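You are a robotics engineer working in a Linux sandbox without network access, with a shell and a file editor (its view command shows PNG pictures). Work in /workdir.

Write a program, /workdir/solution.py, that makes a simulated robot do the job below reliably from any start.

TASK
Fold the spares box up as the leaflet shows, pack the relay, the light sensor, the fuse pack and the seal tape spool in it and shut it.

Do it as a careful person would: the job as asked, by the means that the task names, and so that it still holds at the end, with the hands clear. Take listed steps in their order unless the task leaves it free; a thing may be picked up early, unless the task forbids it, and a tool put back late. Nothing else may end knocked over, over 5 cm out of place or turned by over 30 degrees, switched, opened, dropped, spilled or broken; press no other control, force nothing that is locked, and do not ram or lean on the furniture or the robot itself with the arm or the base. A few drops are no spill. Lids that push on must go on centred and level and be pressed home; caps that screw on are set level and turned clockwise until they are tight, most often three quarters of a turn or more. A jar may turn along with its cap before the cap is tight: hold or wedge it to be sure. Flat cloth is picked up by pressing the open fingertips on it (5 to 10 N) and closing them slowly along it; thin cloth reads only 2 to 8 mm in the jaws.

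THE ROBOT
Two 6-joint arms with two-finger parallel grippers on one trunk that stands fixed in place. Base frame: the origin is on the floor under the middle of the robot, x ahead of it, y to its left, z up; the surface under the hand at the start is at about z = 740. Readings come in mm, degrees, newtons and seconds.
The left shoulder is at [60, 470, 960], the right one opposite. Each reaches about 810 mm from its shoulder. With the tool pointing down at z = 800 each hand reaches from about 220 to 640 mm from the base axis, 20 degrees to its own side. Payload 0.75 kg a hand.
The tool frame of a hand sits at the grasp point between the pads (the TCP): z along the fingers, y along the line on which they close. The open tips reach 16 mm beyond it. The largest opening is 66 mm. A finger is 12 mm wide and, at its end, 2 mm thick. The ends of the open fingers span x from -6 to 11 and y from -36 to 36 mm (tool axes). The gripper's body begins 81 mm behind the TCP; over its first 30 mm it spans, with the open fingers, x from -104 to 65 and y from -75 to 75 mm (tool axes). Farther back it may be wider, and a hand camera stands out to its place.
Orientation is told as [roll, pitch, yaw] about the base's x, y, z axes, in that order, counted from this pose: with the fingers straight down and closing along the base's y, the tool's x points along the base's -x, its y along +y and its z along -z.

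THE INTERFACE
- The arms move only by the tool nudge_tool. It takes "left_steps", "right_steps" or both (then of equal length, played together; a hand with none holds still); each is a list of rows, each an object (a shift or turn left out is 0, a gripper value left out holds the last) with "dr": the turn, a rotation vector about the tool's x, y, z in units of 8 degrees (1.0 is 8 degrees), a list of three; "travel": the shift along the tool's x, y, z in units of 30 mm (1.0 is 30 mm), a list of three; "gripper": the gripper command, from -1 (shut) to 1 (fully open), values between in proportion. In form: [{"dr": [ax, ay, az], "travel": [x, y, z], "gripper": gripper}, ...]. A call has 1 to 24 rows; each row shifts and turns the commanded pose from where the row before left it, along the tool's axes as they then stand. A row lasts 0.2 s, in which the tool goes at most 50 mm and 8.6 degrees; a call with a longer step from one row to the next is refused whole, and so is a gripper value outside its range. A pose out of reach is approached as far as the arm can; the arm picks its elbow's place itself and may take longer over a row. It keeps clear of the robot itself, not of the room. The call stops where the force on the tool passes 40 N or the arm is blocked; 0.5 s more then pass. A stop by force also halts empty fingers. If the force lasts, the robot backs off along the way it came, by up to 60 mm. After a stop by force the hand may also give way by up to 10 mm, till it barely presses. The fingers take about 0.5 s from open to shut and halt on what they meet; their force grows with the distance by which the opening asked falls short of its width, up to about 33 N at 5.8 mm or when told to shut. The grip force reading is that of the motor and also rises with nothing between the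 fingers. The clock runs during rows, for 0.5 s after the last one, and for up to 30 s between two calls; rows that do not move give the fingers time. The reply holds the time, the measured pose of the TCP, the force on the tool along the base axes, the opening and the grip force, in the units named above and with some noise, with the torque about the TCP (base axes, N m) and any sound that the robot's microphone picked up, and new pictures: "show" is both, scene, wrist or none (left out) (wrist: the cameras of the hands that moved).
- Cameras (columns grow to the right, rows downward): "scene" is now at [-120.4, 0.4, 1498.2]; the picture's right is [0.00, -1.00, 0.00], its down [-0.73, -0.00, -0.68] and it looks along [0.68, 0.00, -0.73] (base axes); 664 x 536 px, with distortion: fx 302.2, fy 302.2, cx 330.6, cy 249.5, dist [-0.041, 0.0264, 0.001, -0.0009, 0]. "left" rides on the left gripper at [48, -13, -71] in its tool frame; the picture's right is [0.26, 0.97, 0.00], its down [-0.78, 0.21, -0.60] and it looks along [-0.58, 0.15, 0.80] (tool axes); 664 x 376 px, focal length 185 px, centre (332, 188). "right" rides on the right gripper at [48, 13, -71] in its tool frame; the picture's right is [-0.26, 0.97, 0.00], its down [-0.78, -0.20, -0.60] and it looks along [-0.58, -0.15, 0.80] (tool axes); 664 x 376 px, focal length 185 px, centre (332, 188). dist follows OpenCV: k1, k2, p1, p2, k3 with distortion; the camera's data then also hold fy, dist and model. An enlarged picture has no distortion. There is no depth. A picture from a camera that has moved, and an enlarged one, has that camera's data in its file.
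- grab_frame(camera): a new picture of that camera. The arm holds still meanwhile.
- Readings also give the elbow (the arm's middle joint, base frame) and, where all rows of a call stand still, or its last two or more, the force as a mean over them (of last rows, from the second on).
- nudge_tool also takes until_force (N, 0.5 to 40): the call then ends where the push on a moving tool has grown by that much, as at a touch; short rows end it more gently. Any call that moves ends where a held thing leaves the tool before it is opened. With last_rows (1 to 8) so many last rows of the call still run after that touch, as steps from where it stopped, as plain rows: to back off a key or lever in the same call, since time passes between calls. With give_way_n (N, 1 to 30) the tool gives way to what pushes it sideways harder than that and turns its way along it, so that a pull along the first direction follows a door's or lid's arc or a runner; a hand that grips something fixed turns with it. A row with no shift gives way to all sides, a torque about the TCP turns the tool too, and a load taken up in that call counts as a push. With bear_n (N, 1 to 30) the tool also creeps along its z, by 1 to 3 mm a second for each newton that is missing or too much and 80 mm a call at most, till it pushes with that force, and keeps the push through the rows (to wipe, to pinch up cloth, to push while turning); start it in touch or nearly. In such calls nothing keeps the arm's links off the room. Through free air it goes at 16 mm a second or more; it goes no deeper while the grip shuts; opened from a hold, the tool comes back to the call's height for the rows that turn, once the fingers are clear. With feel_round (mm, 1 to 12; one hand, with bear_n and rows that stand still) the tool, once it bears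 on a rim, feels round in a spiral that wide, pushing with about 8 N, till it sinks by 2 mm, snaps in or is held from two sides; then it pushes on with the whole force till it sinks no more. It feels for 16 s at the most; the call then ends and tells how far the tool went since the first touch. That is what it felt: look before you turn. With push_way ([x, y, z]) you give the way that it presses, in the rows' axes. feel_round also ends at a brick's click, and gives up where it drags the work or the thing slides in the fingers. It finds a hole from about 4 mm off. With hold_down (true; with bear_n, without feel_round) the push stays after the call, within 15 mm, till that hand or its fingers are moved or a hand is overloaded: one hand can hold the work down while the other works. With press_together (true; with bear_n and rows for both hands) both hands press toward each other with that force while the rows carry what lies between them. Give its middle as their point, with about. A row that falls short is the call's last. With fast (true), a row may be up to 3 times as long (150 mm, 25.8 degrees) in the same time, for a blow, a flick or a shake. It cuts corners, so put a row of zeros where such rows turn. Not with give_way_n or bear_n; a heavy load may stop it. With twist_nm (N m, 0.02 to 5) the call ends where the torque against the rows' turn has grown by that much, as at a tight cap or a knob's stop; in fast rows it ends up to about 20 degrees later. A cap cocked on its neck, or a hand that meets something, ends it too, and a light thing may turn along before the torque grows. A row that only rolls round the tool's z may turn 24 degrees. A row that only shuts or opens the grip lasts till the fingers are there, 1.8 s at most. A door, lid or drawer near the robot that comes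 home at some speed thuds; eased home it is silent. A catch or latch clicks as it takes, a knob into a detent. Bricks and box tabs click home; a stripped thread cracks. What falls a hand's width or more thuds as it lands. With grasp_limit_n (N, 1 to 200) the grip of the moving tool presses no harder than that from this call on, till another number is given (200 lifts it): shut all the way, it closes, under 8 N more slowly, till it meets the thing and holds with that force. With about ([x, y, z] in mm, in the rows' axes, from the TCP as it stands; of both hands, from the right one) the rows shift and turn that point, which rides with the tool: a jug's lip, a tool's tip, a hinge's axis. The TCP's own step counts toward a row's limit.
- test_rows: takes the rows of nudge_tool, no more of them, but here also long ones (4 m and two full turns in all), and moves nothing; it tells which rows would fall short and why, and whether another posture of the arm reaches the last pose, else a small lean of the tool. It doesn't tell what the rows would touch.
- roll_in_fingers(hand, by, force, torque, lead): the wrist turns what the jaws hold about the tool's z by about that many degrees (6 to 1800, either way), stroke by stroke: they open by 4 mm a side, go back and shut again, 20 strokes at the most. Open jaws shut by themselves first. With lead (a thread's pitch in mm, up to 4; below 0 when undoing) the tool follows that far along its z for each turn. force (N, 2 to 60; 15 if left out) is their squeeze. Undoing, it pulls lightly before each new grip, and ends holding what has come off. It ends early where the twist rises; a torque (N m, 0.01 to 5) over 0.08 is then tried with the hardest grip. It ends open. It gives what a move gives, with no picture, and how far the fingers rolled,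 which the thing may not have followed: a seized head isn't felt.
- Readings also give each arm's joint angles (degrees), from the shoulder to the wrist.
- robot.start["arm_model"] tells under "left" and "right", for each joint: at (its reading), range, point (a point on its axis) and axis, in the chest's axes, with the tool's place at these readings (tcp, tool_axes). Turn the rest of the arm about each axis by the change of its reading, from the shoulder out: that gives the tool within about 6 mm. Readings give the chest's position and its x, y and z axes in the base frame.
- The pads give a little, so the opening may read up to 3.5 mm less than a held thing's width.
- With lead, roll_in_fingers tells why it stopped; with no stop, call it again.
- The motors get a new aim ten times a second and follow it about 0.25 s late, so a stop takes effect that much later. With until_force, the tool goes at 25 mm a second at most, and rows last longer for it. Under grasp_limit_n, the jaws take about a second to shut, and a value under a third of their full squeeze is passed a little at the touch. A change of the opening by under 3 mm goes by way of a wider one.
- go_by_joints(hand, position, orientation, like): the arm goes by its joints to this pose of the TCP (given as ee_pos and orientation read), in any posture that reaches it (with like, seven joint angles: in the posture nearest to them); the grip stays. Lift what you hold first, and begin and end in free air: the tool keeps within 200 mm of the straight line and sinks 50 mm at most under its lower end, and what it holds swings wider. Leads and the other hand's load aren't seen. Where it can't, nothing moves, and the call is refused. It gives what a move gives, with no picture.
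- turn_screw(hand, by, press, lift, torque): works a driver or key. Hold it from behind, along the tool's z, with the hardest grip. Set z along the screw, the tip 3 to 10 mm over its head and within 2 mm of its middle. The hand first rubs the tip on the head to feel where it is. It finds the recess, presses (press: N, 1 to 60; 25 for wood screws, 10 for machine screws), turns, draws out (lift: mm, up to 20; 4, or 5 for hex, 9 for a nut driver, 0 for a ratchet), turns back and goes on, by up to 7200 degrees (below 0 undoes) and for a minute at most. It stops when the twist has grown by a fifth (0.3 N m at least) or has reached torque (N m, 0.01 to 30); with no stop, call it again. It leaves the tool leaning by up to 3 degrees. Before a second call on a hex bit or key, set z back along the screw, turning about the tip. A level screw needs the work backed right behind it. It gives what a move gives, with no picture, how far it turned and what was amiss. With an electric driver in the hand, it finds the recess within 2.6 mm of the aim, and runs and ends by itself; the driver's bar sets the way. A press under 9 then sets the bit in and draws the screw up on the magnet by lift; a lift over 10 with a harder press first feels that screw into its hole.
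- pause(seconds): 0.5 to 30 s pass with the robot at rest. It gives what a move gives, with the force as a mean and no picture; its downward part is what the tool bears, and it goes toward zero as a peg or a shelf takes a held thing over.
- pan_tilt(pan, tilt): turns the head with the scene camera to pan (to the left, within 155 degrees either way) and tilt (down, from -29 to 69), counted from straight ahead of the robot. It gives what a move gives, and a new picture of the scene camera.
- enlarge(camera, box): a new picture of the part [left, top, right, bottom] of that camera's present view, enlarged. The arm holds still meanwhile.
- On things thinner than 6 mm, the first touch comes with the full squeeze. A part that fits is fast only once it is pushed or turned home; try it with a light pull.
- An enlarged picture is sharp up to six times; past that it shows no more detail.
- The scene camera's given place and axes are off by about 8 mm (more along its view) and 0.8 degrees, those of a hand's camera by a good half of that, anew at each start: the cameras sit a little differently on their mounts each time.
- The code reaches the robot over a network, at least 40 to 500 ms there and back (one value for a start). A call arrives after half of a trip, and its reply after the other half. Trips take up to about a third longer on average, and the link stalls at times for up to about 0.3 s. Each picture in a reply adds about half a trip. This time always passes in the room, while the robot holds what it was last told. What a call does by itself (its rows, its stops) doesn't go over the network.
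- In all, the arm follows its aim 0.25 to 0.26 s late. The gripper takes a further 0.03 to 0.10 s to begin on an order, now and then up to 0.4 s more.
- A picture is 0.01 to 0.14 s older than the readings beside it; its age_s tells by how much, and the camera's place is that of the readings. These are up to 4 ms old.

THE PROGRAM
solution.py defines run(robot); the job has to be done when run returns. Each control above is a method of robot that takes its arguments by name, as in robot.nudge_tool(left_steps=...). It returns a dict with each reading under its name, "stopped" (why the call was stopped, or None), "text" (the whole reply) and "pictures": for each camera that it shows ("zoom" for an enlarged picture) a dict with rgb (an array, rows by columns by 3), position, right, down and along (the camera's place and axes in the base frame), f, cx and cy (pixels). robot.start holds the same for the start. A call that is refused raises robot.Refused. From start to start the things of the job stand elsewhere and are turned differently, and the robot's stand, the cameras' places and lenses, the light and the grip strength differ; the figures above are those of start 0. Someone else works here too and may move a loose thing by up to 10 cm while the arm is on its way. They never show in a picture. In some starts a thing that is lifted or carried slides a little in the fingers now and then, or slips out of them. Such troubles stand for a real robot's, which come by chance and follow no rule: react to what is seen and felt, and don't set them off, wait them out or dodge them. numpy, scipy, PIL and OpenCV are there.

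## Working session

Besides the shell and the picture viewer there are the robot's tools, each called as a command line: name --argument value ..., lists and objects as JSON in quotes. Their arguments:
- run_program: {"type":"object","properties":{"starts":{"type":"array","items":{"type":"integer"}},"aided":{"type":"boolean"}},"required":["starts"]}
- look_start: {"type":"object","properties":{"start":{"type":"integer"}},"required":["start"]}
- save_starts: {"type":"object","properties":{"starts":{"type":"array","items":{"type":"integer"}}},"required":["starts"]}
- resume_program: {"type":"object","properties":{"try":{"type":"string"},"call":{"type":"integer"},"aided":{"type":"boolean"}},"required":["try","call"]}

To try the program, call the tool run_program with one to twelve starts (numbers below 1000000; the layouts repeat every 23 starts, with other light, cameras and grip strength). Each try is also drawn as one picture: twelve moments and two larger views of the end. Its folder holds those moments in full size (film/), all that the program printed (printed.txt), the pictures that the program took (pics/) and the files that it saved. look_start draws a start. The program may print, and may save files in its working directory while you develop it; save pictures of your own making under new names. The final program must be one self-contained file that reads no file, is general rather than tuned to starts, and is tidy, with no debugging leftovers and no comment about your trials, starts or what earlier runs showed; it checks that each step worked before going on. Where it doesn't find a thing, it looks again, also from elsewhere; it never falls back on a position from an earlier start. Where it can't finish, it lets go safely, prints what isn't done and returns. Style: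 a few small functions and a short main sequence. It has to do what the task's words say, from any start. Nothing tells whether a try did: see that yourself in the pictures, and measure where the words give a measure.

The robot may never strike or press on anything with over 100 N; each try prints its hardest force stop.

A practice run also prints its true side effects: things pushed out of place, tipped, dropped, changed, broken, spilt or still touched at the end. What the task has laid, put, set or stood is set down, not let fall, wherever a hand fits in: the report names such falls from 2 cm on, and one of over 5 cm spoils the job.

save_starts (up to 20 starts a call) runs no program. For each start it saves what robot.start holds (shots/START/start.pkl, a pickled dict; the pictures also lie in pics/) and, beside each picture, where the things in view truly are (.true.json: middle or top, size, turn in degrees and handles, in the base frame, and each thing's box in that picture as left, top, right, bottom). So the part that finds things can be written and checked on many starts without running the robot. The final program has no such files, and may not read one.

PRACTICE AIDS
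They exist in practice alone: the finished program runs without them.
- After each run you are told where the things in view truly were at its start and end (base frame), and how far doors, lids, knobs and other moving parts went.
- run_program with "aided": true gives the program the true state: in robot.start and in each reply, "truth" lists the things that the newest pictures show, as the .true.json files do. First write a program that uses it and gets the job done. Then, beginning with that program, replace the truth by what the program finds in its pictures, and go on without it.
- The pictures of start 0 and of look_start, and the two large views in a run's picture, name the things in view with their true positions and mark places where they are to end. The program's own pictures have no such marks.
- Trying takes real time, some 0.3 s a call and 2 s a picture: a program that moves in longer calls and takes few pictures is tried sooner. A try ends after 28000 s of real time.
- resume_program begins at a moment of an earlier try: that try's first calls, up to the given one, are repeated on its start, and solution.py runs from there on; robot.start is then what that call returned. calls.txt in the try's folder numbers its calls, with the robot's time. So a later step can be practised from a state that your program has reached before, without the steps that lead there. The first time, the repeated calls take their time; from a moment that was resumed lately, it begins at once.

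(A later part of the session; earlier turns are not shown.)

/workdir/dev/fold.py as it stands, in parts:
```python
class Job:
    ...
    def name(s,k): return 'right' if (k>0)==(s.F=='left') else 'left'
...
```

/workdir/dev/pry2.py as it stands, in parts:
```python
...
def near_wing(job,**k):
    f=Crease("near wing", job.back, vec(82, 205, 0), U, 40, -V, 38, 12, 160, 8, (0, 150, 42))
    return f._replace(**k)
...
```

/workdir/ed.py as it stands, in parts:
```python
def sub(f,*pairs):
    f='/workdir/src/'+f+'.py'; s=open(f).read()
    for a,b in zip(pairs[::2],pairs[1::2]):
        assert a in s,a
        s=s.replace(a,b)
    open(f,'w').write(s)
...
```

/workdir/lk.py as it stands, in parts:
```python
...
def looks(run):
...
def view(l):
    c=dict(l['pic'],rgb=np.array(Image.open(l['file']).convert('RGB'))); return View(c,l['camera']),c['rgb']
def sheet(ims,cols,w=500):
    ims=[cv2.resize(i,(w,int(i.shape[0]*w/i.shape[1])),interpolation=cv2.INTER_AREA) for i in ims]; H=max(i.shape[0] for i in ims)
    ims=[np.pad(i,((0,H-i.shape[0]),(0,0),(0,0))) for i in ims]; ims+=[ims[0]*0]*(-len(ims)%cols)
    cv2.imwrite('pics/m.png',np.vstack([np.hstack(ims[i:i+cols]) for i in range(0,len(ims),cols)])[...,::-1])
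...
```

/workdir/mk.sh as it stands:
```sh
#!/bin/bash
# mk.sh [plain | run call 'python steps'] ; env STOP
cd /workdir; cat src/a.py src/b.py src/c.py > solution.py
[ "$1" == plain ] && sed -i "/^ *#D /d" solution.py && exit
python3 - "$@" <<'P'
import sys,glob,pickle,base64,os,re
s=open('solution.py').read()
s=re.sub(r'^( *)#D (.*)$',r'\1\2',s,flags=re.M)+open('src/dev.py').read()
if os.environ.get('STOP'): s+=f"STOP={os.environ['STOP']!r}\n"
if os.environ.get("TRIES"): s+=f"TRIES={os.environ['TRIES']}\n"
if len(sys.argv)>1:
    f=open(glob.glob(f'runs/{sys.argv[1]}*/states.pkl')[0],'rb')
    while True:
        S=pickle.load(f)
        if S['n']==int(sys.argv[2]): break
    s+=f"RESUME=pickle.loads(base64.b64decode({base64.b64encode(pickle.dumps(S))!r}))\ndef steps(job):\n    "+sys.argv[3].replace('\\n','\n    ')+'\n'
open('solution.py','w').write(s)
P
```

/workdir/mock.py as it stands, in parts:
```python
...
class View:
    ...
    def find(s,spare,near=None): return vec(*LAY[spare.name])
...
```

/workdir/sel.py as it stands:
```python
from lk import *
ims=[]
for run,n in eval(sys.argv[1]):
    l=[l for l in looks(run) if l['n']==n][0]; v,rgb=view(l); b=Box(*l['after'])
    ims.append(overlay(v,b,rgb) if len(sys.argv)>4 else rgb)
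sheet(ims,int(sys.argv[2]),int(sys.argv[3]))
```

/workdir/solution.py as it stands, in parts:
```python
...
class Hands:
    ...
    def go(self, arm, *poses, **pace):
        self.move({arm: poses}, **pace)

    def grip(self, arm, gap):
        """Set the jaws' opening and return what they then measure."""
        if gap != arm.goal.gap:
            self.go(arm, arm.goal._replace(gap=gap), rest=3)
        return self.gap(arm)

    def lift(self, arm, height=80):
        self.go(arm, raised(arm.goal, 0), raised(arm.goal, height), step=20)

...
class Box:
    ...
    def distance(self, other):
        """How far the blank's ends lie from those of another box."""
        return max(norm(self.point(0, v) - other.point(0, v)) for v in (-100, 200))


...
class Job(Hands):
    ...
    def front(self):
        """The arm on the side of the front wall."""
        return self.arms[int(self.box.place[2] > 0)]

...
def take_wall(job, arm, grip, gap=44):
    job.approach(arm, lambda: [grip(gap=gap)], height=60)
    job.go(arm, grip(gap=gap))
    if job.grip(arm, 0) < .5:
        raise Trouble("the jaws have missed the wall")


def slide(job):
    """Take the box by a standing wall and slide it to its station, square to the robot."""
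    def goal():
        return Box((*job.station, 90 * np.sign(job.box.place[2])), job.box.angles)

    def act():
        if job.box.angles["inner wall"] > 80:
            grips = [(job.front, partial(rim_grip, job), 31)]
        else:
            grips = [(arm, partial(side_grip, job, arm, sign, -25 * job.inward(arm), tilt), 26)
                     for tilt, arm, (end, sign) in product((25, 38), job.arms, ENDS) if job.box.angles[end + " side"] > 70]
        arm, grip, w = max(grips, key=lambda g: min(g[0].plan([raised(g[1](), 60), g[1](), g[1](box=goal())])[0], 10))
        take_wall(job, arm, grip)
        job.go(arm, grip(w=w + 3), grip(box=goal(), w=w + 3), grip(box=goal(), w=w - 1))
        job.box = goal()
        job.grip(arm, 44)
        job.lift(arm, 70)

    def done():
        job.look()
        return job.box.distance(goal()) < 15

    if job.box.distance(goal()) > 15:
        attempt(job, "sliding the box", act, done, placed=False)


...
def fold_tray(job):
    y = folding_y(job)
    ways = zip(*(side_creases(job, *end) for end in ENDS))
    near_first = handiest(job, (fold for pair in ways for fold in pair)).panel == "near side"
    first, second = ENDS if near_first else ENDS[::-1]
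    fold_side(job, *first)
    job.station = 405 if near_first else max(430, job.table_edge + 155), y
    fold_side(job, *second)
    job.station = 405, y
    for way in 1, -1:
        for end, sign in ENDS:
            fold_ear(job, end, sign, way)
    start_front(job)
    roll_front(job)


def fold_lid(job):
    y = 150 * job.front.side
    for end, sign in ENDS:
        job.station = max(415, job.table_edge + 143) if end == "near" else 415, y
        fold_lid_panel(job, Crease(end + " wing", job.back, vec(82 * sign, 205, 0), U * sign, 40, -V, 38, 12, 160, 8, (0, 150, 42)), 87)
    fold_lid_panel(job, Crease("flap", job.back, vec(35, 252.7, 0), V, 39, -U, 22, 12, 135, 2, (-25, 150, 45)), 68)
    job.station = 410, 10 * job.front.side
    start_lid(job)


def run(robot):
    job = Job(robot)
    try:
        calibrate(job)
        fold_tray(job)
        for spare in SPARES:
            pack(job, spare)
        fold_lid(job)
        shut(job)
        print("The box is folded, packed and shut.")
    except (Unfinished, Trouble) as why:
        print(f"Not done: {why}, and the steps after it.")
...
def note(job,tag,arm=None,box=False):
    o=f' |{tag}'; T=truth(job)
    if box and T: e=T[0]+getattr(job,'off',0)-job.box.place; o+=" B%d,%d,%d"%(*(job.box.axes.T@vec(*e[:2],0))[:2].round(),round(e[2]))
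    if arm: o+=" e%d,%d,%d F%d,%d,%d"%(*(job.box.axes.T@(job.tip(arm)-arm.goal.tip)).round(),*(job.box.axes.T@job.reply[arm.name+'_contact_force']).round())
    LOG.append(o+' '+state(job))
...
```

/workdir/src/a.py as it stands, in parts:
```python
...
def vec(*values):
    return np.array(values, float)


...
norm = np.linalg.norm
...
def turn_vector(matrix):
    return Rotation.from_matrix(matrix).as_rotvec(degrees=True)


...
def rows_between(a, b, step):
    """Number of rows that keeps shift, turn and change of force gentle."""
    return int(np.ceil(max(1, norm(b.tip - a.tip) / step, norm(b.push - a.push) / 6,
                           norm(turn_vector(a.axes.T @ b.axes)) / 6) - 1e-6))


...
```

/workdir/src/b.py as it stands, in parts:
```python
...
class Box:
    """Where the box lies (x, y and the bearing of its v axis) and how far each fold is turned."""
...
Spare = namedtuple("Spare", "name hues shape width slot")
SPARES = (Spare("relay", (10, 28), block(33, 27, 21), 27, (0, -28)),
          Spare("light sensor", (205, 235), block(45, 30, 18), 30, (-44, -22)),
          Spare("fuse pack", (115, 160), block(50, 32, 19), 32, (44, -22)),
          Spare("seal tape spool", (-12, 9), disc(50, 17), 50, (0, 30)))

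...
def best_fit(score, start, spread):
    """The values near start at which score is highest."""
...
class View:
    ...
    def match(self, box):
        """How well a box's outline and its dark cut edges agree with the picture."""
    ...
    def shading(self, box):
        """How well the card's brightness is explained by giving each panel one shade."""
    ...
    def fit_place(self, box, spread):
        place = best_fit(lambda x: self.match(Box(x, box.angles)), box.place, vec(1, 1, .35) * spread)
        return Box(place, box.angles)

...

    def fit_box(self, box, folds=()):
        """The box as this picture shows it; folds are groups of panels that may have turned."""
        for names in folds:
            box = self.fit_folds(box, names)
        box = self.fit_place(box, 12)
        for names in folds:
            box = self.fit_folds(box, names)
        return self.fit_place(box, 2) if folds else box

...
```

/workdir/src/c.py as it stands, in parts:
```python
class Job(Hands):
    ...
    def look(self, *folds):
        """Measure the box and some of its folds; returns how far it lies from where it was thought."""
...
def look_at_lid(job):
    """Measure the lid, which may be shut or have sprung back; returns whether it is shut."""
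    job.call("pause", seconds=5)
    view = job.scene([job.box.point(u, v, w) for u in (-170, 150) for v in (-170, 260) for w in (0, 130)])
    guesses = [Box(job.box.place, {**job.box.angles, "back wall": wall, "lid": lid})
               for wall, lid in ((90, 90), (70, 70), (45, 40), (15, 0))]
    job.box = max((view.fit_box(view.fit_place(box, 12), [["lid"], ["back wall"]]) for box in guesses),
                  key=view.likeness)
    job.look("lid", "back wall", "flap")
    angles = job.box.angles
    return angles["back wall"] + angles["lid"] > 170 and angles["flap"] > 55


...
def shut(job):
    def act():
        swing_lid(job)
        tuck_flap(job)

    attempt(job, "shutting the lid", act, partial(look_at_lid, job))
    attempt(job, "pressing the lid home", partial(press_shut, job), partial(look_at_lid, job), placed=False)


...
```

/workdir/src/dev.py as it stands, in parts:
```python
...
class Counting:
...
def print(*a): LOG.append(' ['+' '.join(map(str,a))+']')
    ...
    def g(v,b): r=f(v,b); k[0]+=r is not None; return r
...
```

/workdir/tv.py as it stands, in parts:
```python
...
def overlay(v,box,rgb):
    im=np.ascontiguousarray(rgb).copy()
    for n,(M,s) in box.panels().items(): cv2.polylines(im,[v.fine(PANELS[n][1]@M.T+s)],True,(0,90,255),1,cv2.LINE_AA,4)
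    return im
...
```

```bash
cd /workdir && cat lk.py; cat > items.py <<'E'
from lk import *
for run in sys.argv[1].split(','):
    L=looks(run); S=[]
    f=open(f'runs/{run}/states.pkl','rb')
    try:
        while True: S.append(pickle.load(f))
    except EOFError: pass
    n0=[s['n'] for s in S if 'packing the fuse' in s['what']][0]; n1=[s['n'] for s in S if 'near wing' in s['what']][0]; n2=[s['n'] for s in S if 'seal' in s['what']][0]
    n3=[s['n'] for s in S if 'shutting' in s['what']][0]
    o=run
    for n in n0,n2,n1,n3:
        l=[l for l in L if l['n']<=n][-1]; v,rgb=view(l); b=Box(l['truth'][0]+l['off'])
        o+=' |'
        for sp in SPARES:
            p=v.find(sp)
            if p is not None:
                uv=(vec(*p[:2],0)-b.origin)@b.axes
                if abs(uv[0])<90 and abs(uv[1])<80: o+=' %s%d,%d'%(sp.name[0],*uv[:2].round())
    print(o)
E
python3 items.py 072_start1,072_start2,072_start4,072_start5,072_start6,072_start7,072_start8,072_start9; python3 sel.py "[('072_start4',[l['n'] for l in looks('072_start4') if l['n']<=n][-1]) for n in (328,459,522,568)]" 2 640 o
```

```text
import sys,glob,pickle
from tv import *
from PIL import Image
def looks(run):
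    d=glob.glob(f'runs/{run}' if run[-1]=='/' else f'runs/{run}*')[0]; f=open(d+'/looks.pkl','rb'); L=[]
    while True:
        try: L.append(pickle.load(f))
        except EOFError: break
    pics={}
    for p in glob.glob(d+'/pics/*zoom.json'):
        j=json.load(open(p)); pics.setdefault((round(j['f']),round(j['cx']),round(j['cy']),j['age_s']),p[:-4]+'png')
    for l in L:
        c=l['pic']; l['file']=pics.get((round(c['f']),round(c['cx']),round(c['cy']),c['age_s']))
    return [l for l in L if l['file']]
def view(l):
    c=dict(l['pic'],rgb=np.array(Image.open(l['file']).convert('RGB'))); return View(c,l['camera']),c['rgb']
def sheet(ims,cols,w=500):
    ims=[cv2.resize(i,(w,int(i.shape[0]*w/i.shape[1])),interpolation=cv2.INTER_AREA) for i in ims]; H=max(i.shape[0] for i in ims)
    ims=[np.pad(i,((0,H-i.shape[0]),(0,0),(0,0))) for i in ims]; ims+=[ims[0]*0]*(-len(ims)%cols)
    cv2.imwrite('pics/m.png',np.vstack([np.hstack(ims[i:i+cols]) for i in range(0,len(ims),cols)])[...,::-1])
if __name__=='__main__':
    L=looks(sys.argv[1]); ims=[]; lo,hi=eval(sys.argv[2])
    for l in L:
        if lo<=l['n']<=hi:
            v,rgb=view(l); b=Box(*l['after']); im=overlay(v,b,rgb); cv2.putText(im,f"{l['n']} {v.agreement(b):.2f}",(5,20),0,.7,(255,0,0),2); ims.append(im)
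    sheet(ims,int(sys.argv[3]),int(sys.argv[4]))
072_start1 | r-1,-31 l-46,-22 | r-9,-31 l-48,-22 f36,-23 | r-9,-31 l-48,-22 f36,-23 s0,28 | r-12,-34 l-51,-25 s-1,24
072_start2 | r-4,-24 l-46,-18 | r-10,-30 l-48,-20 f39,-20 | r-10,-30 l-47,-20 f39,-20 s-1,30 | r-11,-31 l-49,-21 f37,-21 s-2,28
072_start4 | r2,-33 l-44,-21 | r-7,-32 l-47,-20 f39,-24 | r-6,-33 l-47,-20 s2,29 | r-7,-32 l-48,-23 s0,25
072_start5 | r2,-31 l-45,-22 | r0,-31 l-46,-22 f41,-21 | l-46,-22 s2,33 | r0,-37 l-45,-29 f40,-29 s3,24
072_start6 | r-2,-32 l-45,-26 | r-8,-32 l-48,-26 f37,-23 | r-8,-32 l-48,-26 f37,-23 s1,26 | r-10,-33 l-49,-35 f36,-29 s1,18
072_start7 | r-2,-27 l-44,-24 | r-8,-28 l-47,-24 f39,-16 | r-8,-28 l-47,-24 f38,-17 s0,27 | r-7,-35 l-47,-29 f39,-23 s0,20
072_start8 | r1,-35 l-46,-22 | r-5,-36 l-47,-22 f37,-20 | r-5,-36 l-47,-22 f36,-20 s1,27 | r-6,-32 l-49,-28 s3,22
072_start9 | r3,-35 l-44,-21 | r-2,-37 l-44,-21 f40,-20 | r-2,-36 l-45,-21 f40,-20 s-1,29 | r-2,-32 l-44,-23 f40,-24 s-1,23
```

View /workdir/pics/m.png

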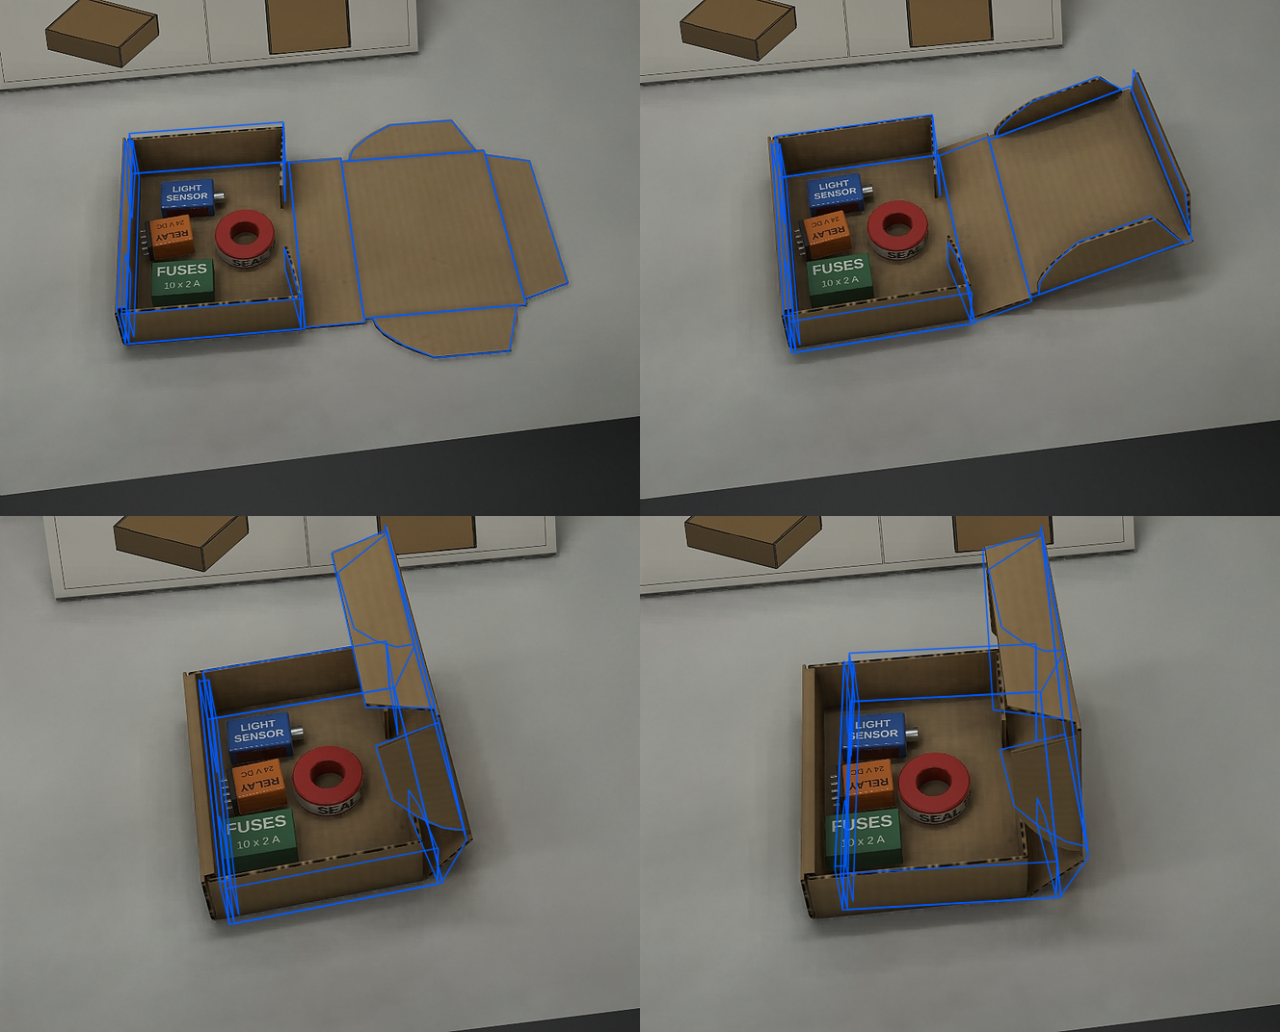

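```bash
cd /workdir && sed -n 56,90p runs/072_start7/calls.txt | cut -c1-120 | tr '\n' ';'; echo; sed -n 100,133p runs/072_start8/calls.txt | cut -c1-120| tr '\n' ';'; cat > t1.py <<'E'
from lk import *
for run,n in ('072_start4',522),('072_start5',493):
    l=[l for l in looks(run) if l['n']<=n][-1]; v,rgb=view(l); T=l['truth']; b=Box(*l['after'])
    t=Box(T[0]+l['off'],{**b.angles,**{k:a for k,a in T[1].items() if k in b.angles}})
    print(run,{short:round(t.angles[short]) for short in ('back wall','lid','flap')},[(round(v.match(x)),round(v.shading(x))) for x in (b,t)], b.angles['back wall'],b.angles['lid'])
    t2=v.fit_place(t,5); print(t2.place-t.place, round(v.match(t2)),round(v.shading(t2)))
    for lid in range(20,70,6):
        x=v.fit_place(Box(t.place,{**t.angles,'lid':lid}),8); print(lid,(x.place-t.place).round(1),round(v.match(x)),round(v.shading(x)))
sheet([overlay(v,t,rgb),np.uint8(np.dstack([v.card*127+128]*3))],2,640)
E
python3 t1.py
```

```text
56 90.4 s go_by_joints;57 92.2 s nudge_tool;58 92.5 s enlarge;59 94.7 s nudge_tool;60 96.3 s nudge_tool;61 97.3 s nudge_tool;62 98.3 s nudge_tool;63 98.5 s enlarge;64 101.3 s go_by_joints;65 102.7 s nudge_tool;66 104.2 s nudge_tool;67 106.0 s nudge_tool;68 107.1 s nudge_tool;69 109.7 s nudge_tool;70 112.0 s nudge_tool;71 114.9 s nudge_tool;72 116.1 s nudge_tool;73 117.4 s nudge_tool;74 118.6 s nudge_tool;75 119.9 s nudge_tool;76 120.9 s nudge_tool;77 122.0 s nudge_tool;78 123.0 s nudge_tool;79 123.8 s nudge_tool;80 124.6 s nudge_tool;81 133.2 s pause;82 134.8 s nudge_tool;83 136.7 s nudge_tool;84 138.5 s nudge_tool;85 140.6 s go_by_joints;86 143.2 s go_by_joints;87 143.3 s enlarge;88 150.3 s go_by_joints;89 152.0 s nudge_tool;90 152.1 s enlarge;
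100 201.4 s go_by_joints;101 201.8 s enlarge;102 204.2 s nudge_tool;103 206.1 s nudge_tool;104 207.3 s nudge_tool;105 208.5 s nudge_tool;106 208.8 s enlarge;107 212.2 s go_by_joints;108 214.0 s nudge_tool;109 215.7 s nudge_tool;110 217.3 s nudge_tool;111 219.4 s nudge_tool;112 220.6 s nudge_tool;113 223.5 s nudge_tool;114 225.9 s nudge_tool;115 229.0 s nudge_tool;116 230.5 s nudge_tool;117 231.9 s nudge_tool;118 233.3 s nudge_tool;119 234.8 s nudge_tool;120 236.0 s nudge_tool;121 237.2 s nudge_tool;122 238.5 s nudge_tool;123 239.5 s nudge_tool;124 240.6 s nudge_tool;125 249.4 s pause;126 251.4 s nudge_tool;127 253.5 s nudge_tool;128 255.7 s nudge_tool;129 258.2 s go_by_joints;130 260.8 s go_by_joints;131 261.1 s enlarge;132 268.1 s go_by_joints;133 268.4 s enlarge;072_start4 {'back wall': 70, 'lid': 48, 'flap': 79} [(50153, 29484), (36272, 27661)] 70 28
[  1.4 -13.6  -1. ] 39889 27502
20 [-6.2 -0.5  0.3] 49375 28818
26 [-5.6 -5.9  0.1] 51387 29418
32 [ -3.2 -11.1  -4. ] 47998 28367
38 [ -2.7 -12.2  -4.5] 44998 27606
44 [ -2.4 -12.3  -5.4] 42114 27404
50 [ -1.9 -12.3  -5.5] 39650 27390
56 [  1.2 -12.4  -1.6] 37713 27365
62 [  0.3 -11.6  -1.9] 37090 27512
68 [ -0.1 -10.8  -2.3] 37123 27560
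072_start5 {'back wall': 70, 'lid': 48, 'flap': 78} [(52302, 31905), (36843, 30006)] 70 26
[  1.6 -13.7  -1.1] 40349 29667
20 [-5.2  0.4  0.8] 49647 31288
26 [-5.  -5.7  0.2] 52167 31921
32 [ -3.6 -11.3  -3.3] 48668 30685
38 [ -2.  -12.2  -4.6] 45553 29774
44 [ -2.6 -12.4  -5.4] 42643 29618
50 [ -2.3 -11.4  -6.7] 40201 29463
56 [ -1.4 -12.1  -4.4] 38271 29575
62 [ -0.9 -11.1  -3.2] 37484 29719
68 [-4.1 -7.4  0.4] 37822 30069
```

View /workdir/pics/m.png

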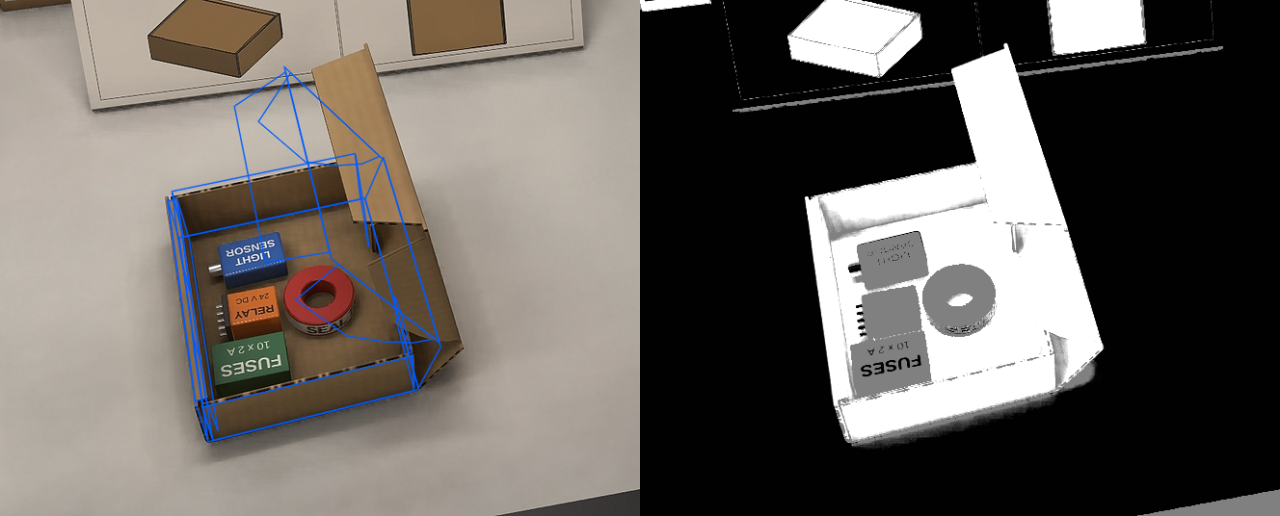

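```bash
cd /workdir && cat ed.py && python3 - <<'E'
from ed import *
sub('a','''    return int(np.ceil(max(1, norm(b.tip - a.tip) / step, norm(b.push - a.push) / 6,
                           norm(turn_vector(a.axes.T @ b.axes)) / 6) - 1e-6))''','''    turning = norm(turn_vector(a.axes.T @ b.axes)) / 6 + norm(b.push - a.push) / 4.5
    return int(np.ceil(max(1, norm(b.tip - a.tip) / step, turning) - 1e-6))''')
sub('b','27, (0, -28))','27, (0, -19))','30, (-44, -22))','30, (-44, -12))','32, (44, -22))','32, (44, -13))','50, (0, 30)))','50, (-6, 35)))',
'''    def fit_box(self''','''    def fit_lid(self, box):
        """The box with its place, back wall and lid fitted together, from open to shut."""
        def posed(x):
            return Box(x[:3], {**box.angles, "back wall": x[3], "lid": x[4]})
        return max((posed(best_fit(lambda x: self.match(posed(x)), vec(*box.place, *angles), vec(12, 12, 5, 10, 10)))
                    for angles in ((90, 90), (70, 70), (45, 45), (15, 0))), key=self.likeness)

    def fit_box(self''')
sub('c','''    guesses = [Box(job.box.place, {**job.box.angles, "back wall": wall, "lid": lid})
               for wall, lid in ((90, 90), (70, 70), (45, 40), (15, 0))]
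    job.box = max((view.fit_box(view.fit_place(box, 12), [["lid"], ["back wall"]]) for box in guesses),
                  key=view.likeness)
    job.look("lid", "back wall", "flap")
''','''    job.box = view.fit_lid(job.box)
    job.look("flap")
''')
E
cat src/a.py src/b.py src/c.py > /tmp/x.py; cat tv.py | head; cat > t1.py <<'E'
from lk import *
for run,n in ('072_start4',522),('072_start5',493),('072_start1',536),('072_start7',503),('072_start8',513),('072_start9',479),('072_start2',500):
    l=[l for l in looks(run) if l['n']<=n][-1]; v,rgb=view(l); T=l['truth']; b=Box(*l['before']); t=time.time()
    b.place=b.place+vec(6,-6,3); b.angles['flap']=79
    f=v.fit_lid(b); g=v.fit_box(f,[['flap']]); print(run,(f.place-T[0]-l['off']).round(1),[round(g.angles[k]) for k in('back wall','lid','flap')],[T[1].get(k) for k in('back wall','lid','flap')],round(time.time()-t,1))
E
python3 t1.py
```

```text
def sub(f,*pairs):
    f='/workdir/src/'+f+'.py'; s=open(f).read()
    for a,b in zip(pairs[::2],pairs[1::2]):
        assert a in s,a
        s=s.replace(a,b)
    open(f,'w').write(s)
def block(f,start,end,new):
    f='/workdir/src/'+f+'.py'; s=open(f).read(); a=s.index(start); b=s.index(end,a) if end else len(s)
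    open(f,'w').write(s[:a]+new+s[b:])
import pickle,json,time,sys
exec(open('src/a.py').read()+open('src/b.py').read())
np.set_printoptions(precision=1,suppress=True,linewidth=200)
def zoomed(c,box):
    l,t,r,b=box; k=664/(r-l); H=int((b-t)*k); f=c['f']*k; cx=(c['cx']-l)*k; cy=(c['cy']-t)*k
    x,y=np.meshgrid((np.arange(664)-cx)/f,(np.arange(H)-cy)/f); q=x*x+y*y; g=1+c['dist'][0]*q+c['dist'][1]*q*q
    return dict(c,f=f,cx=cx,cy=cy,rgb=cv2.remap(c['rgb'],(x*g*c['f']+c['cx']).astype('f4'),(y*g*c['f']+c['cy']).astype('f4'),cv2.INTER_CUBIC))
def overlay(v,box,rgb):
    im=np.ascontiguousarray(rgb).copy()
    for n,(M,s) in box.panels().items(): cv2.polylines(im,[v.fine(PANELS[n][1]@M.T+s)],True,(0,90,255),1,cv2.LINE_AA,4)
072_start4 [-0.6 -0.5 -0. ] [51, 49, 79] [None, 48.5, 79.0] 8.5
072_start5 [-4.6 -0.5  0.4] [53, 46, 75] [None, 48.4, 78.5] 5.7
072_start1 [-3.7  0.2 -0.1] [88, 89, 134] [87.5, 90.9, 88.6] 7.3
072_start7 [-7.1 -0.5  0.3] [88, 87, 79] [87.6, 91.7, 87.9] 7.0
072_start8 [-5.4 -0.8 -0.3] [88, 88, 77] [87.5, 91.5, 88.1] 6.7
072_start9 [-4.9 -0.9 -0.5] [89, 88, 83] [87.6, 91.8, 87.8] 6.2
072_start2 [-0.9 -0.3 -0.1] [18, -2, 79] [17.2, -1.0, 78.6] 6.8
```

```bash
cd /workdir && python3 - <<'E'
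from ed import *
sub('c','''        return Box((*job.station, 90 * np.sign(job.box.place[2])), job.box.angles)
''','''        return Box((x, y, 90 * np.sign(job.box.place[2])), job.box.angles)
''','''    """Take the box by a standing wall and slide it to its station, square to the robot."""
''','''    """Take the box by a standing wall and slide it to its station, square to the robot."""
    x, y, leeway = job.station

''','''        return job.box.distance(goal()) < 15

    if job.box.distance(goal()) > 15:''','''        return job.box.distance(goal()) < 1.3 * leeway

    if job.box.distance(goal()) > leeway:''',
'''job.table_edge + 155), y
''','''job.table_edge + 155), y, 15
''','job.station = 405, y\n','job.station = 405, y, 15\n','else 415, y\n','else 415, y, 20\n','job.station = 410, 10 * job.front.side','job.station = 410, 10 * job.front.side, 35',
'''    for spare in SPARES:
            pack''','''    for spare in SPARES:
            pack''',
'''        take_wall(job, arm, grip)
        job.go(arm, grip(w=w + 3), grip(box=goal(), w=w + 3), grip(box=goal(), w=w - 1))
        job.box = goal()
        job.grip(arm, 44)
        job.lift(arm, 70)
''','''        take_wall(job, arm, grip)
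        #D if RESUME: note(job, 'held', arm, True)
        job.go(arm, grip(w=w + 3), grip(box=goal(), w=w + 3), grip(box=goal(), w=w - 1))
        job.box = goal()
        #D if RESUME: note(job, 'there', arm, True)
        job.grip(arm, 44)
        #D if RESUME: note(job, 'open', arm, True)
        job.lift(arm, 70)
        #D if RESUME: note(job, 'up', arm, True)
''')
E
TRIES=2 ./mk.sh 072_start2 500 'job.station=(410,10,5)\ntry: slide(job)\nexcept Unfinished: pass\njob.station=(410,10,35)\nswing_lid(job); job.go(job.back,lid_push(job.box,90,75,force=2),step=8); job.lift(job.back,120); job.park(); print(look_at_lid(job), job.box.angles["back wall"], job.box.angles["lid"])\nshut(job)'; tail -8 solution.py | cut -c1-200
```

```text
RESUME=pickle.loads(base64.b64decode(b'gASV6wsAAAAAAAB9lCiMAW6UTfQBjAR3aGF0lIwQc2h1dHRpbmcgdGhlIGxpZJSMA2pvYpR9lCiMBmNsaWNrc5RLAowGY2FtZXJhlIwWbnVtcHkuX2NvcmUubXVsdGlhcnJheZSMDF9yZWNvbnN0cnVjdJSTlIwFb
def steps(job):
    job.station=(410,10,5)
    try: slide(job)
    except Unfinished: pass
    job.station=(410,10,35)
    swing_lid(job); job.go(job.back,lid_push(job.box,90,75,force=2),step=8); job.lift(job.back,120); job.park(); print(look_at_lid(job), job.box.angles["back wall"], job.box.angles["lid"])
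    shut(job)
```

resume_program --try "072_start2" --call 500 --aided true

```text
start 2: the program ran to its end; ended at 1051 s after 82 calls; force stops 0; side effects: none; picture: runs/073_start2/film.png
truly, at the start (base frame, mm): spares box middle [457.0, 67.0, 741.0], turned 166.0 degrees; relay middle [401.0, 311.0, 750.0], turned -75.0 degrees; spares box inside top [457.0, 66.0, 743.0], turned 166.0 degrees; light sensor middle [487.0, 387.0, 749.0], turned 1.0 degrees; fuse pack middle [388.0, -372.0, 749.0], turned -128.0 degrees; seal tape spool middle [557.0, -294.0, 748.0], turned -43.0 degrees; spares box lid middle [412.0, -113.0, 741.0], turned to -0.0 degrees (shut 90.0, open 0.0); spares box right lid wing middle [314.0, -92.0, 741.0], turned to 0.0 degrees (shut 90.0, open 0.0); spares box right front ear middle [374.0, 189.0, 741.0], turned to -0.0 degrees (shut 90.0, open 0.0); spares box lid flap middle [391.0, -197.0, 741.0], turned to 0.0 degrees (shut 90.0, open 0.0); spares box back wall middle [434.0, -26.0, 741.0], turned to -0.0 degrees (shut 90.0, open 0.0); spares box right side middle [350.0, 94.0, 741.0], turned to 0.0 degrees (shut 90.0, open 0.0); spares box left lid wing middle [509.0, -141.0, 741.0], turned to 0.0 degrees (shut 90.0, open 0.0); spares box front wall middle [480.0, 160.0, 741.0], turned to -0.0 degrees (shut 90.0, open 0.0); spares box wall top middle [487.0, 187.0, 741.0], turned to -0.0 degrees (shut 90.0, open 0.0); spares box right back ear middle [327.0, 2.0, 741.0], turned to 0.0 degrees (shut 90.0, open 0.0)
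truly, at the end (base frame, mm): spares box middle [386.0, -9.0, 741.0], turned 179.0 degrees; relay middle [390.0, 28.0, 753.0], turned -89.0 degrees; spares box inside top [386.0, -11.0, 743.0], turned 179.0 degrees; light sensor middle [430.0, 15.0, 752.0], turned -87.0 degrees; seal tape spool middle [379.0, -32.0, 751.0], turned 47.0 degrees; spares box wall top middle [387.0, 60.0, 789.0], turned to 92.4 degrees (shut 90.0, open 0.0); spares box right back ear middle [325.0, -76.0, 766.0], turned to 91.3 degrees (shut 90.0, open 0.0); spares box back wall middle [385.0, -82.0, 766.0], turned to 87.6 degrees (shut 90.0, open 0.0); spares box right front ear middle [330.0, 60.0, 766.0], turned to 89.6 degrees (shut 90.0, open 0.0); spares box front wall middle [387.0, 63.0, 766.0], turned to 89.4 degrees (shut 90.0, open 0.0); spares box inner wall middle [387.0, 56.0, 766.0], turned to 86.7 degrees (shut 90.0, open 0.0); spares box lid flap middle [387.0, 51.0, 768.0], turned to 86.5 degrees (shut 90.0, open 0.0); spares box left back ear middle [445.0, -78.0, 766.0], turned to 90.8 degrees (shut 90.0, open 0.0); spares box lid middle [386.0, -16.0, 789.0], turned to 93.2 degrees (shut 90.0, open 0.0); spares box left front ear middle [445.0, 59.0, 766.0], turned to 89.6 degrees (shut 90.0, open 0.0); spares box right lid wing middle [306.0, -12.0, 771.0], turned to 96.4 degrees (shut 90.0, open 0.0)
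truly, parts that move: spares box lid turns from 90 (shut) to 0 (open) degrees: -0 at the start, -1.3 to 93.6 on the way, 93.2 at the end; spares box right lid wing turns from 90 (shut) to 0 (open) degrees: 0 at the start, 0 to 162.6 on the way, 96.4 at the end; spares box right front ear turns from 90 (shut) to 0 (open) degrees: -0 at the start, -73.6 to 164.6 on the way, 89.6 at the end; spares box lid flap turns from 90 (shut) to 0 (open) degrees: 0 at the start, 0 to 140.2 on the way, 86.5 at the end; spares box back wall turns from 90 (shut) to 0 (open) degrees: -0 at the start, -1 to 88.1 on the way, 87.6 at the end; spares box right side turns from 90 (shut) to 0 (open) degrees: 0 at the start, 0 to 160.3 on the way, 89.7 at the end; spares box left lid wing turns from 90 (shut) to 0 (open) degrees: 0 at the start, 0 to 172 on the way, 102.6 at the end; spares box front wall turns from 90 (shut) to 0 (open) degrees: -0 at the start, -0 to 91.3 on the way, 89.4 at the end
500 sliding box: ERR[-6.3 -1.3 0.1] moved7 |held B-1,4,-3 e-2,2,4 F0,-1,9 fbe:94 iw:93 nbe:94 |there B2,8,-2 e2,7,5 F3,-1,9 |open B3,11,-1 e-1,2,2 F1,-1,4 wt:86 |up B4,11,-1 e0,-2,-2 F0,0,-2 ERR[-5.4 -1.2 -0.3] moved19 [sliding the box: not yet] ERR[-6.1 -1.6 0.1] |held B0,5,-4 e-3,3,4 F0,-4,6 ns:89 |there B4,7,-3 e2,6,4 F4,-3,10 |open B4,10,-1 e-2,1,1 F0,0,5 |up B4,10,-2 e-1,-3,0 F0,1,-1 ERR[-5.5 -1.4 -0.3] moved21 [sliding the box: not yet] ERR[-6.6 -2.2 0.1] |over B-5,0,0 e-5,5,0 F2,7,3 iw:96 li:56 nw:103 wt:84 ERR[-5.2 -0.5 0.4] li:33 nw:97 [False 51.89621099752854 26.30738231726826]
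537 shutting lid:
537 sliding box: ERR[-5.3 -0.8 0.5] |held B2,7,-7 e-1,3,4 F1,-3,8 bw:44 |there B2,6,-4 e1,4,5 F4,-4,10 |open B2,9,-3 e-3,1,2 F0,-3,4 wt:82 |up B3,9,-3 e-2,-3,0 F0,1,-1 ERR[-5.5 -6.7 1.2] moved22 ERR[-6. -8.2 1.2] |over B-1,6,-4 e1,1,-1 F2,5,3 iw:98 li:66 ERR[-0.1 -2.7 -0.7] li?59/63 moved10 bw:84 li:63 |ready B0,-2,1 e2,0,-2 F2,2,2 li:70 |in B-1,-1,1 e-3,-7,-4 F2,-5,0 fl:107 |down B-2,3,1 e0,2,-3 F2,4,4 fl:105 li:84 |F e-4,-6,-5 F0,-4,-1 |out B-1,3,1 e1,2,-6 F1,1,2 fl:90 li:88 |shut B-1,3,1 e1,2,-6 F2,3,10 fl:88 li:93 ERR[-6.1 -4.5 0. ] fl?77/88 bw:88 fbe:92 nbe:92
573 pressing lid home: ERR[-6.3 -4.5 -0.1] |home B-6,-5,0 e3,0,-3 F1,-1,29 fl:85 iw:87 wt:94 ERR[-6.8 -5. -0. ] fl?76/86 fl:86
582 calls 1046 s
```

```bash
cd /workdir && cat mock.py | cut -c1-220; cat mk2.sh
```

```text
import sys,pickle,traceback,copy,types
src=''.join(open(f'src/{k}.py').read() for k in 'abc'); exec(src)
np.set_printoptions(precision=0,suppress=True,linewidth=200)
Arm.GIVE=Arm.GIVE*0; Arm.lag=lambda s,q:np.zeros(6)
EDGE={17:315,13:269,15:267,10:263,11:258,14:258}
def body(a,q,gap):
    P,_,p,R=a.chain(q); g=gap/2
    S=[(5,s*(g+1),0,0) for s in(1,-1)]+[(x,s*(g+10),-51,10) for s in(1,-1) for x in(-8,14)]+[(0,y,-112,16) for y in(-59,-30,0,30,59)]+[(-83,0,-116,22),(-50,0,-135,15),(48,-13*a.side,-90,12),(0,0,-150,32),(0,0,-190,30)]
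    S=np.array(S,float); C=p+S[:,:3]@R.T
    return np.r_[C,[P[3]+(P[2]-P[3])*t for t in(0,.2,.4)]],np.r_[S[:,3],35,30,30]
class Fake:
    class Refused(Exception): pass
    def __init__(s):
        s.A={'left':Arm('left',1),'right':Arm('right',-1)}; s.q={h:a.postures(a.rest)[0] for h,a in s.A.items()}; s.cmd={h:a.chain(s.q[h])[2:] for h,a in s.A.items()}
        s.gap={h:66 for h in s.A}; s.t=0; s.seen=set(); s.start=s.rd(); s.what=''; s.out=[]; s.n=0
    def rd(s):
        r=dict(t=s.t,stopped=None,text='click',pictures={'scene':None})
        for h,a in s.A.items():
            p,R=a.chain(s.q[h])[2:]; r.update({h+'_ee_pos':p-R@a.TIP,h+'_orientation':Rotation.from_matrix(R@a.UPRIGHT).as_euler('xyz',degrees=True),h+'_joint angles':np.insert(s.q[h]*a.signs,2,0),h+'_contact_force':np.z
        return r
    def warn(s,k,t):
        if (s.what,k) not in s.seen: s.out.append(f'[{s.what}: {k} {t}]')
        s.seen.add((s.what,k))
    def check(s):
        Bd={h:body(a,s.q[h],s.gap[h]) for h,a in s.A.items()}
        for h in s.A:
            C,r=Bd[h]
            if (C[2:,2]-r[2:]).min()<744: s.warn(h+' table',int((C[2:,2]-r[2:]).min()))
            m=(C[:,2]-r<835)&(C[:,0]-r<200)
            if m.any(): s.warn(h+' platform',C[m][0])
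            m=(C[:,0]+r>615+(C[:,2]-760)*.25)&(abs(C[:,1])-r<220)
            if m.any(): s.warn(h+' far',C[m][0])
        d=np.linalg.norm(Bd['left'][0][:,None]-Bd['right'][0],axis=2)-Bd['left'][1][:,None]-Bd['right'][1]
        if d.min()<5: s.warn('hands',(int(d.min()),*map(int,np.unravel_index(d.argmin(),d.shape)),[f.line[:40] if f.line else src.split(chr(10))[f.lineno-1].strip()[:40] for f in traceback.extract_stack() if f.filename==
    def nudge_tool(s,**k):
        rows={h:k[h+'_steps'] for h in s.A if h+'_steps' in k}; s.n+=1
        for i in range(len(next(iter(rows.values())))):
            for h in rows:
                a=s.A[h]; w=rows[h][i]; p,R=s.cmd[h]; tr=vec(*w.get('travel',(0,0,0)))*30; dr=vec(*w.get('dr',(0,0,0)))*8
                if norm(tr)>50 or norm(dr)>8.6: s.warn('row',(tr,dr))
                Q=R@turn(dr); s.cmd[h]=(p-R@a.TIP+R@tr+Q@a.TIP,Q); q=a.nearest(Pose(*s.cmd[h]),s.q[h])
                if q is None: s.warn('reach',s.cmd[h][0])
                else: s.q[h]=q
                if 'gripper' in w: s.gap[h]=33*(w['gripper']+1)
            s.t+=.2; s.check()
        s.t+=.8; return s.rd()
    def go_by_joints(s,hand,position,orientation,like):
        a=s.A[hand]; R=Rotation.from_euler('xyz',orientation,degrees=True).as_matrix()@a.UPRIGHT; s.cmd[hand]=(vec(*position)+R@a.TIP,R); q0=s.q[hand]; q=a.nearest(Pose(*s.cmd[hand]),np.delete(like,2)*a.signs); s.n+=1
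        for t in np.linspace(0,1,9): s.q[hand]=q0+(q-q0)*t; s.check()
        s.t+=4; return s.rd()
    def pause(s,seconds): s.t+=seconds; return s.rd()
class View:
    def __init__(s,*a): pass
    def find(s,spare,near=None): return vec(*LAY[spare.name])
Job.look=lambda s,*a:0; look_at_lid=lambda j:1; Job.overview=lambda s:View(); Job.wrist=lambda s,a:(View(),0,0); Job.press=lambda *a:0
def attempt(s,what,act,done,tries=0,placed=True):
    if placed and s.station: slide(s)
    s.robot.what=what; s.clicks=1
    try: act(); s.park()
    except Trouble as e:
        s.robot.out.append(f'[FAIL {what}: {e} {[src.split(chr(10))[t.lineno-1].strip()[:50] for t in traceback.extract_tb(e.__traceback__) if t.filename=="<string>"][:2]}]'); s.let_go(); s.park()
    for n in PANELS:
        if what.endswith(n) and 'rais' not in what: s.box.angles[n]=90
_cr=crease
def crease(job,f):
    if 'side' in f.panel: job.robot.out.append(f'{f.panel[0]}{"F" if f.arm is job.front else "K"}{f.lean}/{f.spot[:2]}:{room_for(job,f):.0f}@{job.box.place[:2]}')
    _cr(job,f)
def calibrate(job):
    x,y,a=LAY['spares box']; job.box=Box((x,y,wrap(a+90))); job.table_edge=EDGE.get(N,245); job.robot.what='cal'
    job.robot.out.append(str([len(list(survey(job,a))) for a in job.arms]))
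_cg=choose_grasp
def choose_grasp(*a):
    g=_cg(*a)
    if (g[1],g[3])!=(20,0): a[0].robot.out.append(f'{a[1].name[:4]}{g[1]},{g[3]}')
    return g
import builtins; out=print
for N in eval(sys.argv[1]):
    LAY=pickle.load(open('lay.pkl','rb'))[N]; f=Fake(); builtins.print=lambda *a:0
    run(f); out(N,f.n,int(f.t),' '.join(f.out))
#!/bin/bash
cd /workdir; python3 mock.py "range(10)" > /tmp/m1 & python3 mock.py "range(10,20)" > /tmp/m2; wait; cat /tmp/m1 /tmp/m2 | cut -c1-330
```

```bash
cd /workdir && ls runs/073_start2/film | head -20; python3 -c "
from PIL import Image
import glob
f=sorted(glob.glob('runs/073_start2/film/*'));print([(x[-20:],Image.open(x).size) for x in f][:14])"
```

```text
00_0s.png
01_39s.png
02_91s.png
03_115s.png
04_169s.png
05_249s.png
06_343s.png
07_473s.png
08_659s.png
09_773s.png
10_904s.png
11_1051s.png
[('tart2/film/00_0s.png', (640, 400)), ('art2/film/01_39s.png', (640, 400)), ('art2/film/02_91s.png', (640, 400)), ('rt2/film/03_115s.png', (640, 400)), ('rt2/film/04_169s.png', (640, 400)), ('rt2/film/05_249s.png', (640, 400)), ('rt2/film/06_343s.png', (640, 400)), ('rt2/film/07_473s.png', (640, 400)), ('rt2/film/08_659s.png', (640, 400)), ('rt2/film/09_773s.png', (640, 400)), ('rt2/film/10_904s.png', (640, 400)), ('t2/film/11_1051s.png', (640, 400))]
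```

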